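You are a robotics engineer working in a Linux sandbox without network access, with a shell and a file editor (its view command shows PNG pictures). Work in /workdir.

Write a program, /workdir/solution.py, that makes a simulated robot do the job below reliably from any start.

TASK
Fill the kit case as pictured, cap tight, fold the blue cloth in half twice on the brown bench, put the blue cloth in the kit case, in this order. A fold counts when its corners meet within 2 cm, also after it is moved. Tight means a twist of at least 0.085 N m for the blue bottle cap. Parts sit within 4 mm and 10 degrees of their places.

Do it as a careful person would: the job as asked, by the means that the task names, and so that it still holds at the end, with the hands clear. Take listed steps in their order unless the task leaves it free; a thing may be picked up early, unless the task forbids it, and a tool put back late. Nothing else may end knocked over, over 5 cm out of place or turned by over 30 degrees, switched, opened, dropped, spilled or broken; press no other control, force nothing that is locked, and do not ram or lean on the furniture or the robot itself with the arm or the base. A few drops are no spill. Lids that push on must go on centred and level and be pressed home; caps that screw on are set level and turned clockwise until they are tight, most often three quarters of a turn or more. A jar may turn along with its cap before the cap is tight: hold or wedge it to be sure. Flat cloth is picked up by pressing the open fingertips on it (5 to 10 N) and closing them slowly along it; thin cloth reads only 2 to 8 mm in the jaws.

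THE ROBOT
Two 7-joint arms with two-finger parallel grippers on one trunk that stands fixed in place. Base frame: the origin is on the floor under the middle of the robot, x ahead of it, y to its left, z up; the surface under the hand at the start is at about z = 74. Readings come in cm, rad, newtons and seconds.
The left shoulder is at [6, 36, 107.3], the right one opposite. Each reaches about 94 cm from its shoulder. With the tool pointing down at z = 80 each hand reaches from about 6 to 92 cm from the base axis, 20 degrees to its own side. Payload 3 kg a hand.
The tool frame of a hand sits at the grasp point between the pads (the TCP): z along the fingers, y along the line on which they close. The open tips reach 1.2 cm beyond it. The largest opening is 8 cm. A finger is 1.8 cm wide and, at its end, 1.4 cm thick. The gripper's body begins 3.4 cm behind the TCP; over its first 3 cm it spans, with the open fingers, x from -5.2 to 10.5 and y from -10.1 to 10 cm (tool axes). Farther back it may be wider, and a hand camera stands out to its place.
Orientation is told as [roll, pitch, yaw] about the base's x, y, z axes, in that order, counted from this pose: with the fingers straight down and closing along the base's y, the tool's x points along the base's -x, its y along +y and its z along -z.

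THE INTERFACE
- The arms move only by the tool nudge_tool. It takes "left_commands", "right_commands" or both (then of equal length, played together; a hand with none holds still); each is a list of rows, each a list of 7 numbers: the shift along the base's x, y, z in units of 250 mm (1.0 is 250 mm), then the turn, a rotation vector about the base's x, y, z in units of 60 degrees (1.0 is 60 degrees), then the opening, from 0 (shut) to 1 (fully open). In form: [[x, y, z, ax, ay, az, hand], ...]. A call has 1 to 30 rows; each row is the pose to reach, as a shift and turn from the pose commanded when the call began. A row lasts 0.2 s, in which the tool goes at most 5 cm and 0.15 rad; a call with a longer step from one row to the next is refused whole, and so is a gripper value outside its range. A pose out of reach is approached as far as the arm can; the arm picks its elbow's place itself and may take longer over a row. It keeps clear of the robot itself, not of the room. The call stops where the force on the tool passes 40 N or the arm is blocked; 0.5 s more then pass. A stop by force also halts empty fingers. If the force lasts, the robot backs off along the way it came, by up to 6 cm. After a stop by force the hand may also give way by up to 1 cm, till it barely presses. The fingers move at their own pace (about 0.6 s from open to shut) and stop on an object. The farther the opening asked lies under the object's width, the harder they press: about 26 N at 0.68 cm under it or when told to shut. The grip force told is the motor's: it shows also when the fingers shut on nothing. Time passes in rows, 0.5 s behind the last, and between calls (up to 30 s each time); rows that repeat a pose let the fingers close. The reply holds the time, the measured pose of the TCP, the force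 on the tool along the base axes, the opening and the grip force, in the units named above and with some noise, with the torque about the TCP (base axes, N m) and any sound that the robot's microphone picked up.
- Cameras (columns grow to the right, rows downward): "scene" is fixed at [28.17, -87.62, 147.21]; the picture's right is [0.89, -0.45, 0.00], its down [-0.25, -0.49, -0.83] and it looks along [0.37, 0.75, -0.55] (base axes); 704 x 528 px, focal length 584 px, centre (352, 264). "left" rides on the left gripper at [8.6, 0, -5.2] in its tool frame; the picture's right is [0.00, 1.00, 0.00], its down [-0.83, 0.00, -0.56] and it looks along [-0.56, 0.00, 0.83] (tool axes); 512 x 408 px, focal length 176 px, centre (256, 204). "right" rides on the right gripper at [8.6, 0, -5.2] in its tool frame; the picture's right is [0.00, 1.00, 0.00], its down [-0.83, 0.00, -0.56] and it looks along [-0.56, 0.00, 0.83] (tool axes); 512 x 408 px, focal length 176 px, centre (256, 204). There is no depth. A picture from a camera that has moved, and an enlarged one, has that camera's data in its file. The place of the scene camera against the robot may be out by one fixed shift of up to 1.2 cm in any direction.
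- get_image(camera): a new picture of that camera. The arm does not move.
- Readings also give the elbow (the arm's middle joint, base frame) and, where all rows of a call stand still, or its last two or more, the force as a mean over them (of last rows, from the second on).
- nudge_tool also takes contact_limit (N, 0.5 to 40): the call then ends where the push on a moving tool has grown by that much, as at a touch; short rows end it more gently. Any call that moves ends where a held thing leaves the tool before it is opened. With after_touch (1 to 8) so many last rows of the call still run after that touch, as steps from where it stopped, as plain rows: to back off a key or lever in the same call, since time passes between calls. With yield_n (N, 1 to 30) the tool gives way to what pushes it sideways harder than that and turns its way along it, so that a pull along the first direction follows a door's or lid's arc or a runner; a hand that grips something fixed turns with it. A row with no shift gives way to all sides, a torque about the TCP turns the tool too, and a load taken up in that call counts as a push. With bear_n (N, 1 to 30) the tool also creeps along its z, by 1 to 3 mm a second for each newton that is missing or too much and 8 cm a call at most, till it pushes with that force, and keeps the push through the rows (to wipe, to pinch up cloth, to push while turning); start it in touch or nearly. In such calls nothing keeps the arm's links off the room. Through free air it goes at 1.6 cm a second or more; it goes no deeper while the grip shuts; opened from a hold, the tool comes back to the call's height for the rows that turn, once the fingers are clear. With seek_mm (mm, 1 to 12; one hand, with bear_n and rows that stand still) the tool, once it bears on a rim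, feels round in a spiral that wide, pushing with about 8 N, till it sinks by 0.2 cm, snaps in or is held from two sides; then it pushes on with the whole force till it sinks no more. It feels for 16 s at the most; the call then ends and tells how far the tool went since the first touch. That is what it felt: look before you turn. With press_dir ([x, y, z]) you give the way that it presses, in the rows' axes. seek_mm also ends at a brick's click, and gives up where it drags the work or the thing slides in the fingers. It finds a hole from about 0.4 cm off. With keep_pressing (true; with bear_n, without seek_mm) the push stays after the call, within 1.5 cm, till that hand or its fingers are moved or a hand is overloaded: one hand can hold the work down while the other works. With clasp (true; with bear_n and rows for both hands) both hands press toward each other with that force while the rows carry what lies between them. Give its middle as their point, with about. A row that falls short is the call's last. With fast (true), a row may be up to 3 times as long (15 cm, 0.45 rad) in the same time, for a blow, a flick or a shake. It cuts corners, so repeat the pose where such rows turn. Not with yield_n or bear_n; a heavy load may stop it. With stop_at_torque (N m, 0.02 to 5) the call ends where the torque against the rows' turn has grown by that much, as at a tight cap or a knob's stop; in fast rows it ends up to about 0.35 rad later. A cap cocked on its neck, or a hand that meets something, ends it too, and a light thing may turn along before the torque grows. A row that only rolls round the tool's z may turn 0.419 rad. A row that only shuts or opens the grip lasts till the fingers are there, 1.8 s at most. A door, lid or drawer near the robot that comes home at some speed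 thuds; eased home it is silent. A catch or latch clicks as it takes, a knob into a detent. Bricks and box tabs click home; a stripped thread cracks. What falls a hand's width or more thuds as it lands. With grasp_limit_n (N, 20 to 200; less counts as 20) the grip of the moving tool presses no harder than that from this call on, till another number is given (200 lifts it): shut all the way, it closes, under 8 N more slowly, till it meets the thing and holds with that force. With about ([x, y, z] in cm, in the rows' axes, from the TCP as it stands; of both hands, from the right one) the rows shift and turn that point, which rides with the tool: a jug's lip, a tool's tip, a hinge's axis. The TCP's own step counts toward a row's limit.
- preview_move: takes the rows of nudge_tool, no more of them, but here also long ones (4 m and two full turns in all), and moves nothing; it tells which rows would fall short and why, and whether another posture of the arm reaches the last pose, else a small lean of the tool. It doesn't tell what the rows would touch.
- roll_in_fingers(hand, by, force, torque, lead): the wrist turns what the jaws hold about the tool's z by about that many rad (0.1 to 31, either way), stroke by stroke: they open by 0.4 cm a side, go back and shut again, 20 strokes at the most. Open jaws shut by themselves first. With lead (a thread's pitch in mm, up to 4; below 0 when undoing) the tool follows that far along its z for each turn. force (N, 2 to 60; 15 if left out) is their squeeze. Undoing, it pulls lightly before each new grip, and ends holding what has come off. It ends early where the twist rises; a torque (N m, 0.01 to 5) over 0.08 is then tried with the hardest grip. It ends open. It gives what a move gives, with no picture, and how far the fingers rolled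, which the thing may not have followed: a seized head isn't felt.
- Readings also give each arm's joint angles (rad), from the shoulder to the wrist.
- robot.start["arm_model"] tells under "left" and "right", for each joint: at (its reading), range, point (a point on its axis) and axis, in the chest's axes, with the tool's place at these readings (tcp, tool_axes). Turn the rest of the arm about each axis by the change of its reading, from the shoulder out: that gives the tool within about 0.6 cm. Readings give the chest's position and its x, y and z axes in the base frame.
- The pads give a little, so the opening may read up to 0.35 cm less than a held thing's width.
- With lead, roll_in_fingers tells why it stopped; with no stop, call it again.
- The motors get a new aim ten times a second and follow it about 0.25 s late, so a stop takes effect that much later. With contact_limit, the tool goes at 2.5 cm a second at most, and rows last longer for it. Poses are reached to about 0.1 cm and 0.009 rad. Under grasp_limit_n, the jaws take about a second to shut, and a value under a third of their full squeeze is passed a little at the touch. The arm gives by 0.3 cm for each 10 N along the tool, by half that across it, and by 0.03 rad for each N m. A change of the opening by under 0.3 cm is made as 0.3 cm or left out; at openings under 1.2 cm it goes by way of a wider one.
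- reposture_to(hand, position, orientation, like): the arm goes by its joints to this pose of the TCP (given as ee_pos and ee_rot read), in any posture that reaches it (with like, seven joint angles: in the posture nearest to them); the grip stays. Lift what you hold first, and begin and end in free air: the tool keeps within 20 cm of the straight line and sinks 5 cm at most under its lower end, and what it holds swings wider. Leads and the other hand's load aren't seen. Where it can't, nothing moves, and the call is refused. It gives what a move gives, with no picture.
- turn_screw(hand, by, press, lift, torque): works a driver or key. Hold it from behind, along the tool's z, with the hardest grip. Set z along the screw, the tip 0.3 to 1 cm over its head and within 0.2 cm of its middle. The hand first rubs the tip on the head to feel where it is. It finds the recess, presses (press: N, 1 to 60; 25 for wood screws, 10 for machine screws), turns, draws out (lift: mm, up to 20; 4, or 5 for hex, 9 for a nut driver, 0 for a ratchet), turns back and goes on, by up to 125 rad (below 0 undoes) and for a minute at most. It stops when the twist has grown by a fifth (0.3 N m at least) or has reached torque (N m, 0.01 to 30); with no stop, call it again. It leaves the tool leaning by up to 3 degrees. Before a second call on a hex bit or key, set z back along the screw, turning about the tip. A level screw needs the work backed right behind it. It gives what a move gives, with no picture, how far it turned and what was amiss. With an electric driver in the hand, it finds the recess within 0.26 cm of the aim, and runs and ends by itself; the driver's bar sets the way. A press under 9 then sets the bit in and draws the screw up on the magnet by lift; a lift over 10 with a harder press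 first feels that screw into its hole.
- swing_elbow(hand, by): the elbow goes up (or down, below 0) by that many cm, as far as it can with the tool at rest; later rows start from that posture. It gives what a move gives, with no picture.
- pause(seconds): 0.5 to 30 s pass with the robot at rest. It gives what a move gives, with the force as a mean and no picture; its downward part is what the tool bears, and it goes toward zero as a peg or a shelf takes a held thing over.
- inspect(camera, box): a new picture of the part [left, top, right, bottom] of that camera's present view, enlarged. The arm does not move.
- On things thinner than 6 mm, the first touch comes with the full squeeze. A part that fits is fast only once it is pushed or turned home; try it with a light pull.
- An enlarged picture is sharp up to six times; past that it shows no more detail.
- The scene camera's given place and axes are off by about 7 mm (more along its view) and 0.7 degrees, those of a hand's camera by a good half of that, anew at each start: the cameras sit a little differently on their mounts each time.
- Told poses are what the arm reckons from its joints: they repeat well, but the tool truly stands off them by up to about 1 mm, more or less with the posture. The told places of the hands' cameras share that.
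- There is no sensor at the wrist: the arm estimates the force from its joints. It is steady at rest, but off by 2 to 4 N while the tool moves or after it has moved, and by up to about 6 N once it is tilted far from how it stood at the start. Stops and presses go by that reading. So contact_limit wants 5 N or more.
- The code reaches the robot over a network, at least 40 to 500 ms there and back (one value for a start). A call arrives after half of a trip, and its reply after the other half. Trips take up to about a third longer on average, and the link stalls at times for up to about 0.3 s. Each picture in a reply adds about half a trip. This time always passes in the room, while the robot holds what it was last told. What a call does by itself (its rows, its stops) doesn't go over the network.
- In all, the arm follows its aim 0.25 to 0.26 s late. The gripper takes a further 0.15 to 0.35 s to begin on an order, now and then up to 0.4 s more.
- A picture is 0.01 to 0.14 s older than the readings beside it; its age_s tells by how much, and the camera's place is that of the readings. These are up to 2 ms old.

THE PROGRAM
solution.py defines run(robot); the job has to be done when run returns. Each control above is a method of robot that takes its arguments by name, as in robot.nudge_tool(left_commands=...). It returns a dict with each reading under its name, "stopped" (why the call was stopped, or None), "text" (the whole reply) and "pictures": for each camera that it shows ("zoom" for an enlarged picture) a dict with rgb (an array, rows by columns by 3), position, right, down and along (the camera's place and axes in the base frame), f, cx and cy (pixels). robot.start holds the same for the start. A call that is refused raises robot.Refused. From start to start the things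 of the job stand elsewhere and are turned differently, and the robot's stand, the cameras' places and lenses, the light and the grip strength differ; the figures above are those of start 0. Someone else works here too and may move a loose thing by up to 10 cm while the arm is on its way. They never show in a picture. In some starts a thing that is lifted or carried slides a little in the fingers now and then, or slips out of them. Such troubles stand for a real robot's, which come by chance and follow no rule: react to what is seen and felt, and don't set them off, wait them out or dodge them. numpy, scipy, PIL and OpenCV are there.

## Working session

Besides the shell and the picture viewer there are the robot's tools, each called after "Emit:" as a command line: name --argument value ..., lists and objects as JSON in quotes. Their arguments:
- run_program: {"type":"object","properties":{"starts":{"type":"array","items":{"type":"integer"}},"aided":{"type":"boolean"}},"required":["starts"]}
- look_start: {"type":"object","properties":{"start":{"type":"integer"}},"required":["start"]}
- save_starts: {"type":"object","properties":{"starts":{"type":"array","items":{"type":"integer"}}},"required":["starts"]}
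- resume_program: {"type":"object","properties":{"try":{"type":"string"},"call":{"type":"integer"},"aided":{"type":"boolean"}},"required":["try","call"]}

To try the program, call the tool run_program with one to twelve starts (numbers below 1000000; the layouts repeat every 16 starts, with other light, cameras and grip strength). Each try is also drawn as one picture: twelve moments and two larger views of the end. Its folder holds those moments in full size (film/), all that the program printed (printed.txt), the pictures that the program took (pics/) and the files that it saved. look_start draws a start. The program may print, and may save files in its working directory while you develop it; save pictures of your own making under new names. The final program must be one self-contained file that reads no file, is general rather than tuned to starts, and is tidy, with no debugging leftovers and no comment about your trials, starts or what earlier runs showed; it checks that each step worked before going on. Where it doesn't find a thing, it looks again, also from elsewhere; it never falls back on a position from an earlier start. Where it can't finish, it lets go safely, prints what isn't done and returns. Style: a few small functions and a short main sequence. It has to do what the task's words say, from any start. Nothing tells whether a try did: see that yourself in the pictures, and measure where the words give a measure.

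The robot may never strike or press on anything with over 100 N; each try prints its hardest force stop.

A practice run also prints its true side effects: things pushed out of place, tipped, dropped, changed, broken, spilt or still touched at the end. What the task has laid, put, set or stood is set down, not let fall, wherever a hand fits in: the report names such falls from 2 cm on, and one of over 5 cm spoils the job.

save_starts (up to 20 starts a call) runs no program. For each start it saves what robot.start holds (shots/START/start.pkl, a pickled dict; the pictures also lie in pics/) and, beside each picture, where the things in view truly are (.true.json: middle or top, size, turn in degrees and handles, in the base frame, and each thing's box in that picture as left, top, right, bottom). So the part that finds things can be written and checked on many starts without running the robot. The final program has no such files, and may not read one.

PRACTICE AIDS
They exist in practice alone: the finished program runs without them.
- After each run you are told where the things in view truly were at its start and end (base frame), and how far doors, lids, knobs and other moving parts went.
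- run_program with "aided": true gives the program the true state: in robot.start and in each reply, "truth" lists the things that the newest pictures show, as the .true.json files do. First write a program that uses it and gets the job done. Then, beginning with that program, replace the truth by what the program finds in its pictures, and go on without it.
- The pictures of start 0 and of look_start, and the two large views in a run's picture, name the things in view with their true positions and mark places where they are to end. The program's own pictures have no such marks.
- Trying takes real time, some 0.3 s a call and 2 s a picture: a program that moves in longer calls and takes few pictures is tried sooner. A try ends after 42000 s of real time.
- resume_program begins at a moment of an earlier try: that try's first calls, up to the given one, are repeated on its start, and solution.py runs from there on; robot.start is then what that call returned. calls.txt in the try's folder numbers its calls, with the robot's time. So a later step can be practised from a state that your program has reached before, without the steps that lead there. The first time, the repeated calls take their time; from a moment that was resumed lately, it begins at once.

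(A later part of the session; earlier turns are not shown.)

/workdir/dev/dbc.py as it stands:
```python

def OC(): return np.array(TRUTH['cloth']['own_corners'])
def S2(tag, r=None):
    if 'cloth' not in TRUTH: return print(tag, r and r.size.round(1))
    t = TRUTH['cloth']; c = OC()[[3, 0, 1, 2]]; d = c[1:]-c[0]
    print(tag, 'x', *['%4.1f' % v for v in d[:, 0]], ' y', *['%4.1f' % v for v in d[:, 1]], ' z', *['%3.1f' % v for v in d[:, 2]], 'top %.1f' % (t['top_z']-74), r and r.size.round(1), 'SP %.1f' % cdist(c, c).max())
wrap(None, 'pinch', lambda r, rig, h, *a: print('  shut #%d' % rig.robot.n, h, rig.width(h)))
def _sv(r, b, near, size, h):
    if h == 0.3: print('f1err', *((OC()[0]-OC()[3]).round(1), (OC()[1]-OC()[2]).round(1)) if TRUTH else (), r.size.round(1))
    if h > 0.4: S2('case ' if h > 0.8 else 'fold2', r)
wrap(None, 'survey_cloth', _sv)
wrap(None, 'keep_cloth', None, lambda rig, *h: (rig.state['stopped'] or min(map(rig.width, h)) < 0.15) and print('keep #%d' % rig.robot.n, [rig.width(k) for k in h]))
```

View /workdir/tmp/a.png

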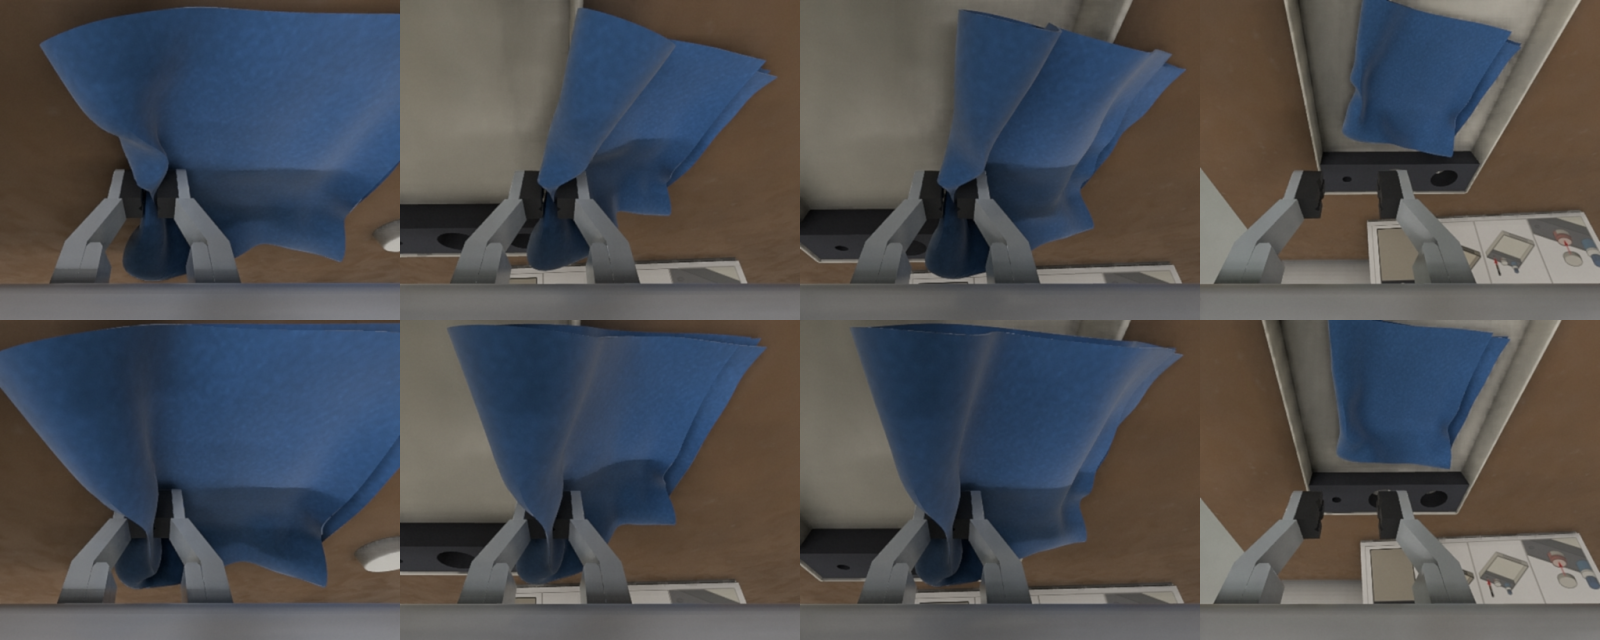

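```bash
cd /workdir && wc -l src/* && cat src/a_head.py src/b_see.py
```

```text
  107 src/a_head.py
  220 src/b_see.py
  143 src/c_rig.py
  449 src/d_kit.py
  217 src/e_cloth.py
   29 src/z_main.py
 1165 total
"""Fill the care kit case, fold the blue cloth twice and lay it in the case.

Lengths are in cm and angles in degrees, in the base frame, unless a name says otherwise.
"""
from collections import namedtuple
from contextlib import suppress
from itertools import product

import cv2
import numpy as np
from scipy.optimize import least_squares
from scipy.spatial.distance import cdist
from scipy.spatial.transform import Rotation

X, Y, Z = np.eye(3)
SIDE = {"left": 1, "right": -1}
BENCH, FLOOR, RIM = 74.0, 74.4, 77.0  # heights of the bench top and of the case's floor and rim
TIP = 1.2                             # fingertips beyond the tool point
HOVER = 89.0                          # tool height for close looks and for travel


class Failed(Exception):
    """A step could not be done."""


class Slipped(Failed):
    """A step went wrong in a way that a new attempt can mend."""


# ---------------------------------------------------------------- geometry

def unit(v):
    return v / np.linalg.norm(v)


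def at(p, z):
    return np.array([p[0], p[1], z], float)


def gap(p, q):
    return np.hypot(p[0] - q[0], p[1] - q[1])


def way(angle):
    return np.array([np.cos(np.radians(angle)), np.sin(np.radians(angle)), 0.0])


def bearing(v):
    return np.degrees(np.arctan2(v[1], v[0]))


def spin(axis, angle):
    return Rotation.from_rotvec(np.radians(angle) * axis)


def facing(yaw):
    """Fingers straight down, the camera looking along way(yaw), the jaws closing across it."""
    return spin(Z, yaw) * spin(Y, 180)


def pitch(direction, angle):
    """The turn that tips what is upright toward this direction."""
    return spin(np.cross(Z, direction), angle)


def shoulder(hand):
    return np.array([6.0, 36.0 * SIDE[hand], 0.0])


def azimuth(hand, p):
    return bearing(p - shoulder(hand))


def within_reach(hand, p):
    """The nearest point that is neither too near the shoulder nor too far from it."""
    away = at(p, 0) - shoulder(hand)
    return at(shoulder(hand) + unit(away) * np.clip(np.linalg.norm(away), 30, 82), p[2])


def lathe(*rings):
    """Points on a round body, given as (height, radius) pairs."""
    return np.array([z * Z + r * way(a) for z, r in rings for a in range(0, 360, 10)])


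def block(dx, dy, low, high):
    return np.array([(x, y, z) for x in (-dx, dx) for y in (-dy, dy) for z in (low, high)])


# grip: height of the tool point over the foot; shape: the piece of the thing that has the colour.
Thing = namedtuple("Thing", "width height grip colour shape")
THINGS = {
    "bottle": Thing(3.4, 7.2, 4.4, "white", lathe((4.65, 1.78), (5.05, 1.75), (7.25, 0.92))),
    "cap": Thing(2.45, 1.6, 1.45, "navy", lathe((0.0, 1.21), (1.55, 1.26))),
    "pot": Thing(3.9, 4.3, 4.05, "red", lathe((0.1, 1.99), (3.7, 2.0), (4.3, 1.8))),
    "lid": Thing(4.0, 1.0, 1.4, "white", lathe((0.15, 2.06), (1.02, 2.07))),
    "brush": Thing(1.25, 9.4, 6.5, "black", lathe((7.05, 0.59), (8.7, 0.74), (9.25, 0.58))),
    "foam": Thing(6.0, 2.8, None, "slate", block(2.95, 10.28, 0.4, 2.8)),
}
# Colours along the axis, as (colour, heights), that tell which way a fallen part points.
TAILS = {"bottle": (("white", (0.4, 0.8)), ("blue", (1.8, 2.5, 3.2, 3.9))),
         "brush": (("orange", (0.6, 1.5, 2.5, 3.5, 4.5, 5.2)),)}
# Half circles that show from the side: (height, radius, 0 for the near half or 180 for the far one, colour within).
EDGES = {"bottle": ((0.1, 1.7, 0, "white"), (1.77, 1.72, 0, "blue"), (4.55, 1.72, 0, "white")),
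         "cap": ((0.03, 1.22, 0, "navy"), (1.62, 1.22, 180, "navy")),
         "pot": ((0.05, 1.95, 0, "red"), (3.55, 1.95, 0, "red"), (4.37, 1.7, 0, "red"), (4.33, 1.75, 180, "red")),
         "lid": ((0.0, 2.0, 0, "white"), (1.03, 2.0, 180, "white")),
         "brush": ((0.0, 0.5, 0, "orange"), (6.0, 0.57, 0, "black"), (7.2, 0.6, 0, "black"), (9.4, 0.55, 180, "black"))}


# ---------------------------------------------------------------- seeing

RAYS = np.array([way(a)[:2] for a in range(0, 360, 15)]).T


def neutral(rgb):
    """What grey looks like to this camera: the gripper's body if it shows, else as reckoned from the bench's brown."""
    body = np.log(np.median(rgb[-20:-4, 150:360], (0, 1)) + 2)
    tones = np.log(cv2.blur(np.float32(rgb[:255, 96:416]), (5, 5)) + 2).reshape(-1, 3)
    tones = tones[(tones @ (1, 0, -1) > 0.2) & (abs(tones @ (1, -2, 1) + 0.05) < 0.13)]
    warm = tones @ (1, 0, -1)
    reckoned = np.median(tones[abs(warm - np.percentile(warm, 75)) < 0.08], 0) + (0.28, 0.51, 0.76) if len(warm) > 999 else body
    return np.exp(body if np.ptp(body - reckoned) < 0.06 else reckoned)


class View:
    """One picture with its camera; colours are taken relative to grey."""

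    def __init__(self, picture, grey, mount):
        self.f, self.centre = picture["f"], np.array([picture["cx"], picture["cy"]])
        self.told = np.array(picture["position"]), np.array([picture[k] for k in ("right", "down", "along")])
        self.remount(mount)
        rgb = (cv2.GaussianBlur(np.float32(picture["rgb"]), (0, 0), 0.9) + 2) / grey
        red, green, blue = np.moveaxis(np.log(rgb), 2, 0)
        self.warm, self.purple = red - blue, red + blue - 2 * green
        self.brown = (self.warm > 0.3) & (abs(self.purple) < 0.13)
        self.light = rgb[..., 1] / (np.median(rgb[self.brown, 1]) if self.brown.mean() > 0.05 else 0.55)
        self.tone = np.log(self.light) + 0.5j * self.warm
        self.masks = self.classify()

    def remount(self, mount):
        """Apply a correction (shift, then turn in degrees) given in the camera's own axes."""
        self.eye = self.told[0] + mount[:3] @ self.told[1]
        self.axes = Rotation.from_rotvec(np.radians(mount[3:])).as_matrix() @ self.told[1]

    def pixel(self, points):
        local = (points - self.eye) @ self.axes.T
        return self.centre + self.f * local[..., :2] / np.maximum(local[..., 2:], 1e-3)

    def point(self, pixels, z):
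        ray = (pixels - self.centre) / self.f @ self.axes[:2] + self.axes[2]
        return self.eye + ray * (z - self.eye[2]) / np.minimum(ray[..., 2:], -1e-3)

    def sample(self, layer, points):
        """The layer's values at these points; nan outside the picture."""
        u, v = np.moveaxis(np.floor(self.pixel(points)).astype(int), -1, 0)
        inside = (u >= 0) & (v >= 0) & (u < layer.shape[1]) & (v < layer.shape[0])
        return np.where(inside, layer[v * inside, u * inside], np.nan)

    def classify(self):
        warm, purple, light = self.warm, self.purple, self.light
        return {"white": (warm > -0.2) & (warm < 0.27) & (light > 0.9) & (purple < 0.07),
                "black": (warm > -0.3) & (warm < 0.22) & (light < 1.15),
                "slate": (warm > -0.25) & (warm + 0.2 * light < 0.21),
                "navy": (warm < -0.05) & (purple > 0.04) & (light < 1.1),
                "blue": (warm < -0.15) & (purple > -0.3),
                "orange": (warm > 0.64) & (purple < 0.15),
                "red": (warm > 0.05) & ((purple > 0.22) | (purple > 0.07) & (light > 1.3))}

    def outlines(self, colour):
        """The convex outline of each patch of this colour, as evenly spaced pixels."""
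        size = 3 + 2 * int((0.3 if colour == "slate" else 0.1) * self.f / (self.eye[2] - BENCH))
        disc = cv2.getStructuringElement(cv2.MORPH_ELLIPSE, (size, size))
        mask = np.uint8(self.masks[colour])
        mask = cv2.morphologyEx(mask, cv2.MORPH_CLOSE if colour == "red" else cv2.MORPH_OPEN, disc)
        for contour in cv2.findContours(mask, cv2.RETR_LIST, cv2.CHAIN_APPROX_SIMPLE)[0]:
            if cv2.contourArea(contour, oriented=True) < -15:
                hull = cv2.convexHull(contour)[:, 0] + 0.5
                run = np.cumsum(np.linalg.norm(hull - np.roll(hull, 1, 0), axis=1))
                even = np.linspace(0, run[-1], 80, endpoint=False)
                yield np.stack([np.interp(even, run, c, period=run[-1]) for c in hull.T], 1)

    def grain(self, points):
        """The size of a pixel at these points, in cm."""
        return (points.mean(0) - self.eye) @ self.axes[2] / self.f

    def excess(self, outline, points):
        """How far the outline reaches beyond the points' silhouette, in each direction."""
        return ((outline @ RAYS).max(0) - (self.pixel(points) @ RAYS).max(0)) * self.grain(points)

    def misfit(self, outline, points):
        """How far each point of the outline lies outside the points' silhouette."""
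        pixels = self.pixel(points)
        hull = pixels[cv2.convexHull(np.float32(pixels), returnPoints=False)[:, 0]]
        normals = (np.roll(hull, -1, 0) - hull) @ [[0, -1], [1, 0]]
        normals /= np.linalg.norm(normals, axis=1, keepdims=True) + 1e-12
        return (outline @ normals.T - (hull * normals).sum(1)).max(1) * self.grain(points)


# place: the middle of the foot, on the surface; yaw: for a lying part, the way from its foot to its top.
Sighting = namedtuple("Sighting", "error place yaw lying view outline")


def posed(points, place, yaw, lying=False):
    if lying:
        points = spin(Y, 90).apply(points) + points[:, 0].max() * Z
    return spin(Z, yaw).apply(points) + place


def fit(view, name, outline, level=BENCH, heading=None):
    """The pose that best explains the outline: upright, or lying along the heading."""
    shape, lying, yaw = THINGS[name].shape, heading is not None, heading or 0
    middle = posed(shape, level * Z, yaw, lying).mean(0)
    flat = view.point(outline, middle[2])
    start = at((flat.min(0) + flat.max(0)) / 2 - middle, level)
    if abs(view.excess(outline, posed(shape, start, yaw, lying)).mean()) > 0.15 * THINGS[name].width + 0.2:
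        return None
    best = least_squares(lambda p: np.r_[view.misfit(outline, posed(shape, at(p, level), yaw + p[2], lying)),
                                         p[2] * (1 if name in TAILS else 0.002)], at(start, 0), loss="soft_l1", f_scale=0.05)
    return Sighting(np.percentile(abs(best.fun), 70), at(best.x, level), yaw + best.x[2], lying, view, outline)


def headings(view, name, outline, level):
    """The ways in which a fallen part with this outline may point."""
    if name not in TAILS:
        return range(0, 360, 60)
    shape, ways = THINGS[name].shape, np.array([way(a) for a in range(0, 360, 2)])
    head = view.point(outline.mean(0), level + shape[:, 0].max())
    votes = np.mean([np.mean([view.sample(view.masks[colour], head + (z - shape[:, 2].mean()) * ways) == 1 for z in heights], 0)
                     for colour, heights in TAILS[name]], 0)
    return [bearing(ways[votes > 0.7].sum(0))] if votes.max() > 0.7 else []


def plausible(name, seen):
    """Does the outline fit, has it bench or cloth around it, and is a blue label there only on the bottle?"""
    view, thing = seen.view, THINGS[name]
    distance = np.linalg.norm(seen.place - view.eye)
    if seen.error > 0.06 + 0.004 * distance + 0.04 * thing.shape[:, 1].max() or distance > 65:
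        return False
    middle = seen.outline.mean(0)
    if name == "brush" and view.sample(view.masks["black"], view.point(middle, BENCH)) != 1:
        return False
    if name == "foam" or seen.lying and name in TAILS:
        return True
    if seen.place[2] > BENCH and name not in TAILS:
        return seen.error < 0.04 + 0.002 * distance
    label = view.sample(view.masks["blue"], seen.place + lathe((2, 1.6), (3, 1.6))) == 1
    spokes = seen.outline - middle
    ring = view.point(seen.outline + spokes * (0.1 + 2.5 / np.linalg.norm(spokes, axis=1, keepdims=True)), BENCH)
    ground = view.sample(view.brown | (view.warm < -0.3) & (view.purple < 0.12), ring) == 1
    return ground.mean() > 0.45 and label.mean() > 0.1 if name == "bottle" else ground.mean() > 0.7


def sightings(view, name, level=BENCH):
    """For each patch that may be the thing, its likeliest pose."""
    for outline in view.outlines(THINGS[name].colour):
        fits = [fit(view, name, outline, level)]
        if name in TAILS or name != "foam" and not (fits[0] and fits[0].error < 0.04):
            fits += [fit(view, name, outline, level, heading) for heading in headings(view, name, outline, level)]
        fits = [seen for seen in fits if seen and plausible(name, seen)]
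        if fits:
            yield min(fits, key=lambda seen: seen.error + 0.03 * seen.lying)


def upside_down(name, seen):
    """Upright, the cap and the lid show a plain top and the pot shows its pale polish."""
    view, thing = seen.view, THINGS[name]
    rings = [np.median(view.sample(view.light, seen.place + lathe((thing.height, k * thing.width)))) for k in (0.1, 0.3, 0.4, 0.45)]
    return not seen.lying and name not in TAILS and (min(rings) > 0.75 * max(rings)) == (name == "pot")


def spot(view, name, near=None, level=BENCH):
    """The best sighting of the thing in this view, or None."""
    return min(sightings(view, name, level), default=None,
               key=lambda seen: seen.error + (0 if near is None else 0.02 * gap(seen.place, near)))


def lattice(a, b):
    return np.array([i * a + j * b for i in range(-6, 7) for j in range(-6, 7)])


def match(view, edges, pivot, offsets, tilts=(0,)):
    """Of these offsets of a body's foot from the pivot, and tilts about it toward the camera, where its edges show best."""
    toward, scores = bearing(view.eye - pivot), np.zeros((len(tilts), len(offsets)))
    for score, tilt in zip(scores, tilts):
        turn = pitch(way(toward), tilt)
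        for height, radius, side, colour in edges:
            spokes = turn.apply([way(toward + side + a) for a in range(-72, 73, 8)])
            arcs = pivot + turn.apply(offsets + height * Z)[:, None] + radius * spokes
            step = sum(np.sign(d) * view.sample(view.tone, arcs + d * spokes) for d in (-0.1, -0.06, -0.02, 0.02, 0.06, 0.1)) / 3
            within, beyond = (view.sample(view.masks[colour], arcs + d * spokes) == 1 if colour else 1 for d in (-0.2, 0.2))
            score += (np.nan_to_num(np.tanh(2 * abs(step))) * (0.3 + 0.7 * within) + 0.3 * (within > beyond)).mean(1) / len(edges)
        score -= min(abs(tilt), 15) / 300
    i, j = np.unravel_index(scores.argmax(), scores.shape)
    return offsets[j], tilts[i], scores.max()


def see_seat(view, edges, place):
    """Where the upright thing with these edges stands near the place, and how clearly it shows."""
    for step in (0.08, 0.015):
        offset, _, score = match(view, edges, place, lattice(step * X, step * Y))
        place = place + offset
    return place, score


def see_held(view, name, grip, foot):
    """Where the foot of the held part is, and how far the part has swung in the fingers toward the camera."""
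    toward, edges = unit(at(view.eye - grip, 0)), EDGES[name]
    offset, tilt, _ = match(view, edges, grip, foot - grip - np.outer(np.arange(-0.5, 3.5, 0.08), Z), range(-50, 51))
    offset, tilt, score = match(view, edges, grip, offset + lattice(0.02 * Z, 0.025 * np.cross(Z, toward)), tilt + np.linspace(-2, 2, 13))
    if score < 0.3:
        return foot, None
    seen = grip + pitch(toward, tilt).apply(offset)
    return view.point(view.pixel(seen), foot[2]) if abs(seen[2] - foot[2]) < 0.3 else seen, tilt


def solve_mount(name, seen):
    """The camera correction that makes several sightings of one thing agree, and what misfit is left."""
    def residuals(p):
        mount, place, yaw, stretch, blur = p[:6], at(p[6:8], BENCH), p[8], p[9:11], p[11]
        points = posed(THINGS[name].shape * (1 + at(stretch, 0)), place, yaw)
        for s in seen:
            s.view.remount(mount)
        misfits = [s.view.misfit(s.outline, points) + blur * s.view.grain(points) for s in seen]
        return np.r_[np.concatenate(misfits), 0.08 * mount, yaw / 100, 2 * stretch]
    start = np.r_[np.zeros(6), seen[0].place[:2], seen[0].yaw, np.zeros(3)]
    best = least_squares(residuals, start, loss="soft_l1", f_scale=0.03)
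    return best.x[:6], np.percentile(abs(best.fun), 85)
```

```bash
cd /workdir && cat src/c_rig.py src/z_main.py && cat dev/b.sh
```

```text
# ---------------------------------------------------------------- the robot

LENS, LENS_AXES = (8.6, 0, -5.2), np.array([(0, 1, 0), (-0.83, 0, -0.56), (-0.56, 0, 0.83)])  # hand camera, in tool axes


class Rig:
    """Moves the hands to poses in the base frame and takes pictures with their cameras."""

    def __init__(self, robot):
        self.robot, self.state = robot, robot.start
        self.aim = {hand: (*self.pose(hand), 8.0) for hand in SIDE}
        self.sounds = ""
        self.mount = {hand: np.zeros(6) for hand in SIDE}
        self.grey = {hand: neutral(robot.start["pictures"][hand]["rgb"]) for hand in SIDE}

    def pose(self, hand):
        turn = Rotation.from_euler("xyz", self.state[hand + "_ee_rot"]) * facing(0)
        return np.array(self.state[hand + "_ee_pos"]), turn

    def yaw(self, hand):
        """The hand's yaw, within the turn that its wrist has."""
        least = azimuth(hand, self.aim[hand][0]) - 135
        return least + (bearing(self.aim[hand][1].apply(Y)) - 90 - least) % 360

    def width(self, hand):
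        return self.state[hand + "_width"]

    def sync(self, hand):
        """Take the measured pose as the commanded one; true while the hand presses on nothing."""
        self.aim[hand] = (*self.pose(hand), self.aim[hand][2])

    def move(self, paths, step=4.5, turn=0.14, rows=1, hold=0, **options):
        """Lead each hand through its (position, rotation, opening) points; None keeps a value. Tells of a stop."""
        tracks = {hand: [self.aim[hand]] for hand in paths}
        for points in zip(*paths.values()):
            legs = [(t[-1], [a if b is None else b for a, b in zip(t[-1], point)])
                    for t, point in zip(tracks.values(), points)]
            count = int(np.ceil(max(max(rows, np.linalg.norm(b[0] - a[0]) / step, (b[1] * a[1].inv()).magnitude() / turn)
                                    for a, b in legs)))
            for track, (a, b) in zip(tracks.values(), legs):
                swing = (b[1] * a[1].inv()).as_rotvec()
                track += [(a[0] + k * (b[0] - a[0]), Rotation.from_rotvec(k * swing) * a[1], a[2] + k * (b[2] - a[2]))
                          for k in np.arange(1, count + 1) / count]
        tracks = {hand: track[1:] + track[-1:] * hold for hand, track in tracks.items()}
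        for first in range(0, max(map(len, tracks.values())), 30):
            stopped = self.play({hand: track[first:first + 30] for hand, track in tracks.items()}, options)
            if stopped:
                return stopped
        return ""

    def play(self, tracks, options):
        commands = {}
        for hand, track in tracks.items():
            origin, turned, _ = self.aim[hand]
            commands[hand + "_commands"] = [
                np.r_[(p - origin) / 25, (r * turned.inv()).as_rotvec() * 3 / np.pi, np.clip(o / 8, 0, 1)].tolist()
                for p, r, o in track]
            self.aim[hand] = track[-1]
        self.state = self.robot.nudge_tool(**commands, **options)
        self.sounds += "".join(line for line in self.state["text"].splitlines() if line.startswith("heard"))
        short = "out of reach" in self.state["text"] and any(np.linalg.norm(self.pose(h)[0] - self.aim[h][0]) > 0.7 for h in tracks)
        if self.state["stopped"] or "out of reach" in self.state["text"]:
            for hand in tracks:
                self.sync(hand)
        return self.state["stopped"] or ("out of reach" if short else "")

    def go(self, hand, position=None, rotation=None, opening=None, **options):
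        return self.move({hand: [(position, rotation, opening)]}, **options)

    def travel(self, hand, position, yaw, opening=None):
        """Through free air: up first, then across, then down."""
        self.sync(hand)
        start = self.aim[hand][0]
        high = max(start[2], position[2])
        self.move({hand: [(at(start, max(start[2], min(high, HOVER))), None, None),
                          (within_reach(hand, at((start + position) / 2, high)), facing((self.yaw(hand) + yaw) / 2), None),
                          (at(position, max(position[2], min(high, HOVER + 4))), facing(yaw), opening),
                          (position, None, None)]}, step=3.5)

    def settle(self, hand, position, rotation):
        """Take out what the last move left of the way to this pose."""
        for _ in range(4):
            self.sync(hand)
            error = self.aim[hand][0] - position + 4 * (self.aim[hand][1].apply(Z) - rotation.apply(Z))
            if np.linalg.norm(error) < 0.035 or self.go(hand, position, rotation, step=1):
                break

    def withdraw(self):
        """Open the fingers a little and lift both hands clear."""
        for hand in SIDE:
            self.sync(hand)
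            position = self.aim[hand][0]
            if position[2] < HOVER:
                self.go(hand, opening=min(8, self.width(hand) + 1.5))
                self.go(hand, at(position, HOVER), step=2)

    def wandered(self, hand):
        return abs(self.state[hand + "_joint angles"][2]) > 0.5

    def choose(self, hand):
        """Leave the bench to this hand."""
        for each in SIDE:
            if each != hand or self.wandered(each):
                self.park(each)

    def park(self, hand):
        """Take the hand out of the other's way, and bring its elbow back up if it has wandered."""
        rest = at(shoulder(hand) + 38 * X + 23 * SIDE[hand] * Y, 100)
        if gap(rest, self.aim[hand][0]) > 1:
            self.travel(hand, rest, 0, 8)
        if self.wandered(hand):
            turn = np.radians(azimuth(hand, rest))
            with suppress(self.robot.Refused):
                self.state = self.robot.reposture_to(hand=hand, position=rest.tolist(), orientation=[0, 0, 0],
                                                     like=[turn, -0.2, 0, 2.5, 0, 0.85, turn])
            self.sync(hand)

    def look(self, hand, target=None, half=7.0):
        """An enlarged picture: around the target, or else of all that lies short of the fingers."""
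        box = [96, 0, 416, 255]
        if target is not None:
            position, rotation = self.pose(hand)
            ray = LENS_AXES @ (rotation.inv().apply(target - position) - LENS) - self.mount[hand][:3]
            u, v, w = self.robot.start["pictures"][hand]["f"] * at(ray, half) / max(ray[2], 5)
            w = np.clip(w, 43, 255)
            u, v = np.clip(256 + u, w, 512 - w), np.clip(204 + v, 0.797 * w, 408 - 0.797 * w)
            box = [int(u - w), int(v - 0.797 * w), int(u + w), int(v + 0.797 * w)]
        return View(self.robot.inspect(camera=hand, box=box)["pictures"]["zoom"], self.grey[hand], self.mount[hand])

    def calibrate(self, hand, name, place, stations):
        """Find how the hand's camera really sits by looking at one thing from stations (yaw, ahead, height)."""
        seen = []
        for yaw, ahead, z in stations:
            yaw = max(yaw, azimuth(hand, place) - 100)
            self.travel(hand, within_reach(hand, at(place + ahead * way(yaw), z)), yaw, 8)
            seen.append(spot(self.look(hand, None if name == "foam" else place + 2 * Z), name, place))
        seen = [s for s in seen if s and not s.lying]
        mount, misfit = solve_mount(name, seen) if len(seen) > 2 else (None, np.inf)
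        if misfit < 0.15:
            self.mount[hand] = mount
        return misfit < 0.15 and len(seen) > 3


def attempt(step, bench, *arguments):
    """Do a step with the cloth; after a slip, look again and start it over."""
    for _ in range(4):
        try:
            return step(bench, *arguments)
        except Slipped as trouble:
            print(f"Trying again: {trouble}.")
            bench.rig.withdraw()
    raise Failed("the cloth keeps slipping away")


def run(robot):
    rig = Rig(robot)
    undone = ["filling the case", "the first fold", "the second fold", "putting the cloth in the case"]
    try:
        bench = look_around(rig)
        fill_case(bench)
        undone.pop(0)
        middle = attempt(fold_toward_robot, bench)
        undone.pop(0)
        middle = attempt(fold_leftward, bench, middle)
        undone.pop(0)
        attempt(stow, bench, middle)
        print("The job is done.")
    except (Failed, robot.Refused) as reason:
        print(f"Stopped, as {reason}. Not done: {', '.join(undone)}.")
    rig.withdraw()
cd /workdir/src; cat a_head.py b_see.py c_rig.py d_kit.py e_cloth.py z_main.py ../dev/dbg.py ../dev/dbc.py $(for f in "$@"; do echo ../dev/$f.py; done) > ../solution.py; python3 -m py_compile ../solution.py
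```

```bash
cd /workdir && cat src/e_cloth.py
```

```text
# ---------------------------------------------------------------- the cloth

CLOTH, BUNDLE, COMPARTMENT = 30.3, (15.8, 15.8), 20.7  # sides of the spread cloth, the folded one and its place in the case
# For so many layers: the jaws' opening, how deep they press, and how high the cloth's edge lies.
PINCHES = {1: (4.5, 0, 0.1), 2: (5, 0.12, 0.3), 4: (8, 0.2, 0.8)}
P = dict(s2=8, ahead=5.3, skew=-2.6, side=0.6, more=0.5, lean3=60, far=1.0, s3=4.5, t3=0.7, jam=0.7)


def area(rim):
    return cv2.contourArea(np.float32(rim[:, :2]))


def cloth_rim(bench, hand, target=None, height=0.1):
    """Points along the cloth's outline as this hand sees it now, taken to lie at this height over the bench."""
    view = bench.rig.look(hand, target, 9)
    mask = cv2.morphologyEx(np.uint8(view.masks["blue"] & (view.warm < -0.25)), cv2.MORPH_OPEN, np.ones((3, 3)))
    contours = cv2.findContours(mask, cv2.RETR_EXTERNAL, cv2.CHAIN_APPROX_NONE)[0]
    rims = [view.point(contour[:, 0] + 0.5, BENCH + height) for contour in contours]
    rims = [rim for rim in rims if area(rim) > 20 and rim[:, 0].mean() > bench.foam.place[0] - 30]
    if not rims:
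        raise Slipped("the cloth is not in sight")
    return max(rims, key=area)


def corner(rim, angle):
    """Where the outermost edges meet at the corner that points along way(angle)."""
    depth = rim @ way(angle)
    near = rim[depth > depth.max() - 3]
    return at(sum(way(a) * (near @ way(a)).max() for a in (angle - 45, angle + 45)), BENCH)


def edge(rim, near, inward):
    """Where a finger that comes along this line first meets the cloth."""
    met = rim[abs((rim - near) @ np.cross(Z, inward)) < 1.3]
    if not len(met):
        raise Slipped("the cloth is not where it was")
    return near + inward * ((met - near) @ inward).min()


Patch = namedtuple("Patch", "middle yaw size rim")


def survey_cloth(bench, near, size, height):
    """Look straight down on the cloth, which should be of about this size; gives the rectangle around it."""
    rig, z = bench.rig, 82 + 0.8 * max(size)
    rig.choose("right")
    for shift in (0 * X, 0 * X, 0 * X, 12 * Y, 10 * X, -12 * Y, 0 * X):
        rig.travel("right", within_reach("right", at(near + shift + (9 - (z - BENCH) / 4) * X, z)), 0, 8)
        with suppress(Slipped):
            rim = cloth_rim(bench, "right", height=height)
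            middle, _, angle = cv2.minAreaRect(np.float32(rim[:, :2]))
            yaw, moved, near = (angle + 45) % 90 - 45, gap(middle, near + shift), at(middle, BENCH)
            sides = np.array([np.ptp(rim @ way(yaw + a)) for a in (0, 90)])
            if moved < 2.5 and abs(sides - size).max() < 3.5:
                return Patch(near, yaw, sides, rim)
    raise Failed("the cloth does not lie as it should")


def tips(point, height, rotation, opening=0):
    """The waypoint that has the fingertips at this height over the point."""
    return at(point, BENCH + height) - TIP * rotation.apply(Z), rotation, opening


def touch(rig, hand, point, rotation, opening):
    """Set the fingertips down lightly; gives the tool's height."""
    rig.move({hand: [(at(point, BENCH + height), rotation, opening) for height in (7.5, 6.5)]})
    rig.go(hand, at(point, BENCH + 2), contact_limit=10)
    rig.go(hand, at(point, BENCH + 0.7), step=0.1, contact_limit=5)
    if rig.pose(hand)[0][2] > BENCH + 2.2 or gap(rig.pose(hand)[0], point) > 0.7:
        raise Slipped("the fingers cannot get at the cloth")
    return rig.pose(hand)[0][2]


def pinch(rig, hand, outside, inward, rotation, span, depth):
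    """One finger pins the cloth while the other sweeps the edge up against it; gives the pinned point."""
    pin, opening = outside + span * inward, span
    z = touch(rig, hand, pin - span / 2 * inward, rotation, span) - depth
    for ease in np.arange(0, 0.2, 0.025):
        closing = [(at(pin - w / 2 * inward, z + ease), rotation, w) for w in np.linspace(opening, 0, 2 + int(2 * opening))]
        if not rig.move({hand: closing}, hold=3, contact_limit=14 + 40 * depth):
            break
        opening = rig.width(hand)
    rig.go(hand, at(pin, z + depth + 0.3), rotation, 0, hold=2)
    return pin


def catch(bench, hand, near, aim, inward, rotation, layers):
    """Look closely at the cloth and pinch it where aim(rim) says: deeper after a miss, wider if a kink jams the jaws."""
    rig, (span, depth, height) = bench.rig, PINCHES[layers]
    for deeper in (0, 0.04, 0.08, 0.12):
        rig.travel(hand, at(near + 2 * inward, 86), bearing(rotation.apply(-X)), span)
        outside = aim(cloth_rim(bench, hand, near, height))
        if gap(outside, near) > 3.5:
            raise Slipped("the cloth is not where it was")
        pin = pinch(rig, hand, outside, inward, rotation, span, depth + deeper)
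        if rig.width(hand) > P['jam'] and span < 7:
            rig.go(hand, *tips(pin - span / 2 * inward, 1, rotation, span), rows=3, hold=2)
            pin = pinch(rig, hand, outside, inward, rotation, span + 1.2, depth + deeper)
        if rig.width(hand) > 0.16:
            return pin
        rig.go(hand, *tips(pin - span / 2 * inward, 1, rotation, span), rows=3, hold=2)
    raise Slipped("the fingers do not catch the cloth")


def keep_cloth(rig, *hands):
    if min(map(rig.width, hands)) < 0.08:
        raise Slipped("the cloth is not in the fingers")


def find_flat_cloth(bench):
    """Find the spread cloth, and slide it away from the robot if its near corners are out of the hands' reach."""
    rig, near = bench.rig, bench.foam.place + (-8, 30, 0)
    for _ in range(3):
        cloth = survey_cloth(bench, near, (CLOTH, CLOTH), 0.1)
        if all(gap(corner(cloth.rim, cloth.yaw + 135 * k), shoulder(hand)) > 27 for hand, k in SIDE.items()):
            return cloth
        near, point = cloth.middle + 8 * X, cloth.middle + 11 * way(cloth.yaw)
        rig.travel("right", at(point, HOVER), cloth.yaw)
        rig.go("right", at(point + 8 * X, touch(rig, "right", point, facing(cloth.yaw), 8) - 0.1), step=0.5, contact_limit=20)
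    raise Failed("the cloth is out of reach")


def fold_toward_robot(bench):
    """Lift the cloth by its near corners, lay its lower half down and bring the upper half back over it."""
    rig, cloth = bench.rig, find_flat_cloth(bench)
    u, v, pins = way(cloth.yaw), way(cloth.yaw + 90), {}
    for hand, k in reversed(SIDE.items()):
        def aim(rim):
            return corner(rim, cloth.yaw + 135 * k) - 0.5 * u - 2.5 * k * v
        pins[hand] = catch(bench, hand, aim(cloth.rim), aim, u, pitch(u, -0.5) * facing(cloth.yaw - 90 * k), 1)

    def both(points, opening=0, **options):
        rig.move({hand: [tips(middle + k * half * way(yaw + 90), height, pitch(way(yaw), lean) * facing(yaw - 90 * k), opening)
                         for middle, height, yaw, lean in points] for hand, k in SIDE.items()}, **options)
        if not opening:
            keep_cloth(rig, *SIDE)

    start, half, drop = sum(pins.values()) / 2, gap(*pins.values()) / 2, CLOTH - 3
    foot = at((max(bench.foam.place[0] - 24, 28), bench.foam.place[1] + 30.5), BENCH)
    both([(start, 3, cloth.yaw, 0)], step=2.5)
    both([(start + 4 * u, 15, cloth.yaw, 0), (start + 4 * u, drop + 1.5, cloth.yaw, 0), (foot, drop + 1.5, 0, 0)], step=2.5, hold=3)
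    both([(foot + 2 * X, drop, 0, 0), (foot + 11 * X, drop - 4, 0, 0), (foot + 24 * X, drop - 17, 0, 0), (foot + 16 * X, 8, 0, 10)], step=2)
    ends = [corner(cloth_rim(bench, hand, foot + 2 * X + k * CLOTH / 2 * Y), 135 * k) for hand, k in SIDE.items()]
    yaw = bearing(ends[0] - ends[1]) - 90 + P['skew']
    end, u = sum(ends) / 2 + P['ahead'] * way(yaw) + P['side'] * Y, way(yaw)
    both([(end + 3 * u, 5.2, yaw, 30), (end, 3.2, yaw, 30)], step=1.5)
    both([(end - 3 * u, 3.2, yaw, 30)], 6, rows=2, hold=2)
    both([(end - 3 * u, 14, yaw, 0)], 6, step=2)
    return sum(ends) / 2 + CLOTH / 4 * u


def near_corners(bench, cloth):
    """The two corners toward the robot, left one first, each seen from straight above."""
    ends = []
    for angle in (cloth.yaw + 135, cloth.yaw - 135):
        rough = corner(cloth.rim, angle)
        bench.rig.travel("left", at(rough + LENS[0] * way(cloth.yaw), 86), cloth.yaw, 8)
        ends.append(corner(cloth_rim(bench, "left", rough - 3 * way(angle), 0.3), angle))
    return ends


def fold_leftward(bench, middle):
    """Take both layers at the right end and turn them over onto the left end."""
    rig, cloth = bench.rig, survey_cloth(bench, middle, (CLOTH / 2, CLOTH), 0.3)
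    rig.choose("left")
    ends = near_corners(bench, cloth)
    v = unit(ends[0] - ends[1])
    u = np.cross(v, Z)
    hinge, near, rotation = sum(ends) / 2 + P['s2'] * u, ends[1] + P['s2'] * u, facing(bearing(u))
    pin = catch(bench, "left", near, lambda rim: edge(rim, near, v) - 0.4 * v, v, pitch(v, -1.5) * rotation, 2)
    radius = gap(pin, hinge) - 0.5

    def swing(centre, *stages):
        rig.move({"left": [tips(centre - radius * way(angle)[0] * v, 0.45 + radius * way(angle)[1], pitch(v, lean) * rotation)
                           for angle, lean in stages]}, step=1.5)

    swing(hinge, (15, -10), (30, -25), (50, -35), (70, -35), (90, -30))
    keep_cloth(rig, "left")
    swing(hinge + P['more'] * v, (110, -20), (130, -10), (150, 0), (165, 5), (176, 10))
    end = rig.aim["left"][0]
    rig.go("left", end + 2 * v + 0.2 * Z, rotation, 4, rows=4, hold=2)
    rig.move({"left": [tips(end + out * v, height, rotation, 4) for out, height in ((4, 1.2), (4, 4), (0, 11))]}, step=1.2)
    return smooth(bench, hinge + CLOTH / 4 * v)


def smooth(bench, middle):
    """Pat the bundle's loose corners down; gives its middle."""
    bundle = survey_cloth(bench, middle, BUNDLE, 0.5)
    point = corner(bundle.rim, bundle.yaw + 135) - 2.8 * way(bundle.yaw + 135)
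    bench.rig.move({"right": [tips(point, height, facing(0), 1.5) for height in (7, 5, 4, 3, 2, 1.3, 0.8, 0.5, 0.35)]}, hold=3)
    return bundle.middle


def stow(bench, middle):
    """Take the bundle at its last crease, trail its loose edges over the rim and lay it on the case's floor."""
    bench.measure_case()
    rig, yaw, bundle = bench.rig, bench.foam.yaw, survey_cloth(bench, middle, BUNDLE, 0.5)
    u, v, taken = way(bundle.yaw), way(bundle.yaw + 90), facing(bundle.yaw)
    near = corner(bundle.rim, bundle.yaw + 135) + P['s3'] * u - CLOTH / 2 * v
    pin = catch(bench, "right", near, lambda rim: edge(rim, near, v) - 0.3 * v, v, pitch(v, P['t3']) * taken, 4)
    home, trail = bench.foam.place - 13.35 * way(yaw), way(yaw + 90)
    end = home + spin(Z, yaw - bundle.yaw).apply(pin - bundle.middle) - P['far'] * trail

    def over(behind, height, lean, opening=0):
        return tips(end + behind * trail, height, pitch(trail, min(lean, P['lean3'])) * facing(yaw), opening)

    rig.move({"right": [tips(pin, 3, taken), tips(pin + 2.5 * v, 11.5, taken), over(16.5, 11.5, 60)]}, step=1.5)
    keep_cloth(rig, "right")
    rig.move({"right": [over(14, 8, 45), over(12.5, 6, 35), over(5, 5, 30), over(1, 3, 15), over(0, 2.4, 12)]}, step=1.2)
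    rig.go("right", *over(-3, 2.4, 12, 7), rows=4, hold=2)
    rig.go("right", *over(-3, 12, 0, 7), step=1.5)
    bundle = survey_cloth(bench, home, BUNDLE, 0.9)
    if box_gap(bundle.rim, home, yaw, *[COMPARTMENT / 2] * 3).max() > 1:
        raise Failed("the cloth hangs over the case's rim")
    return bundle
```

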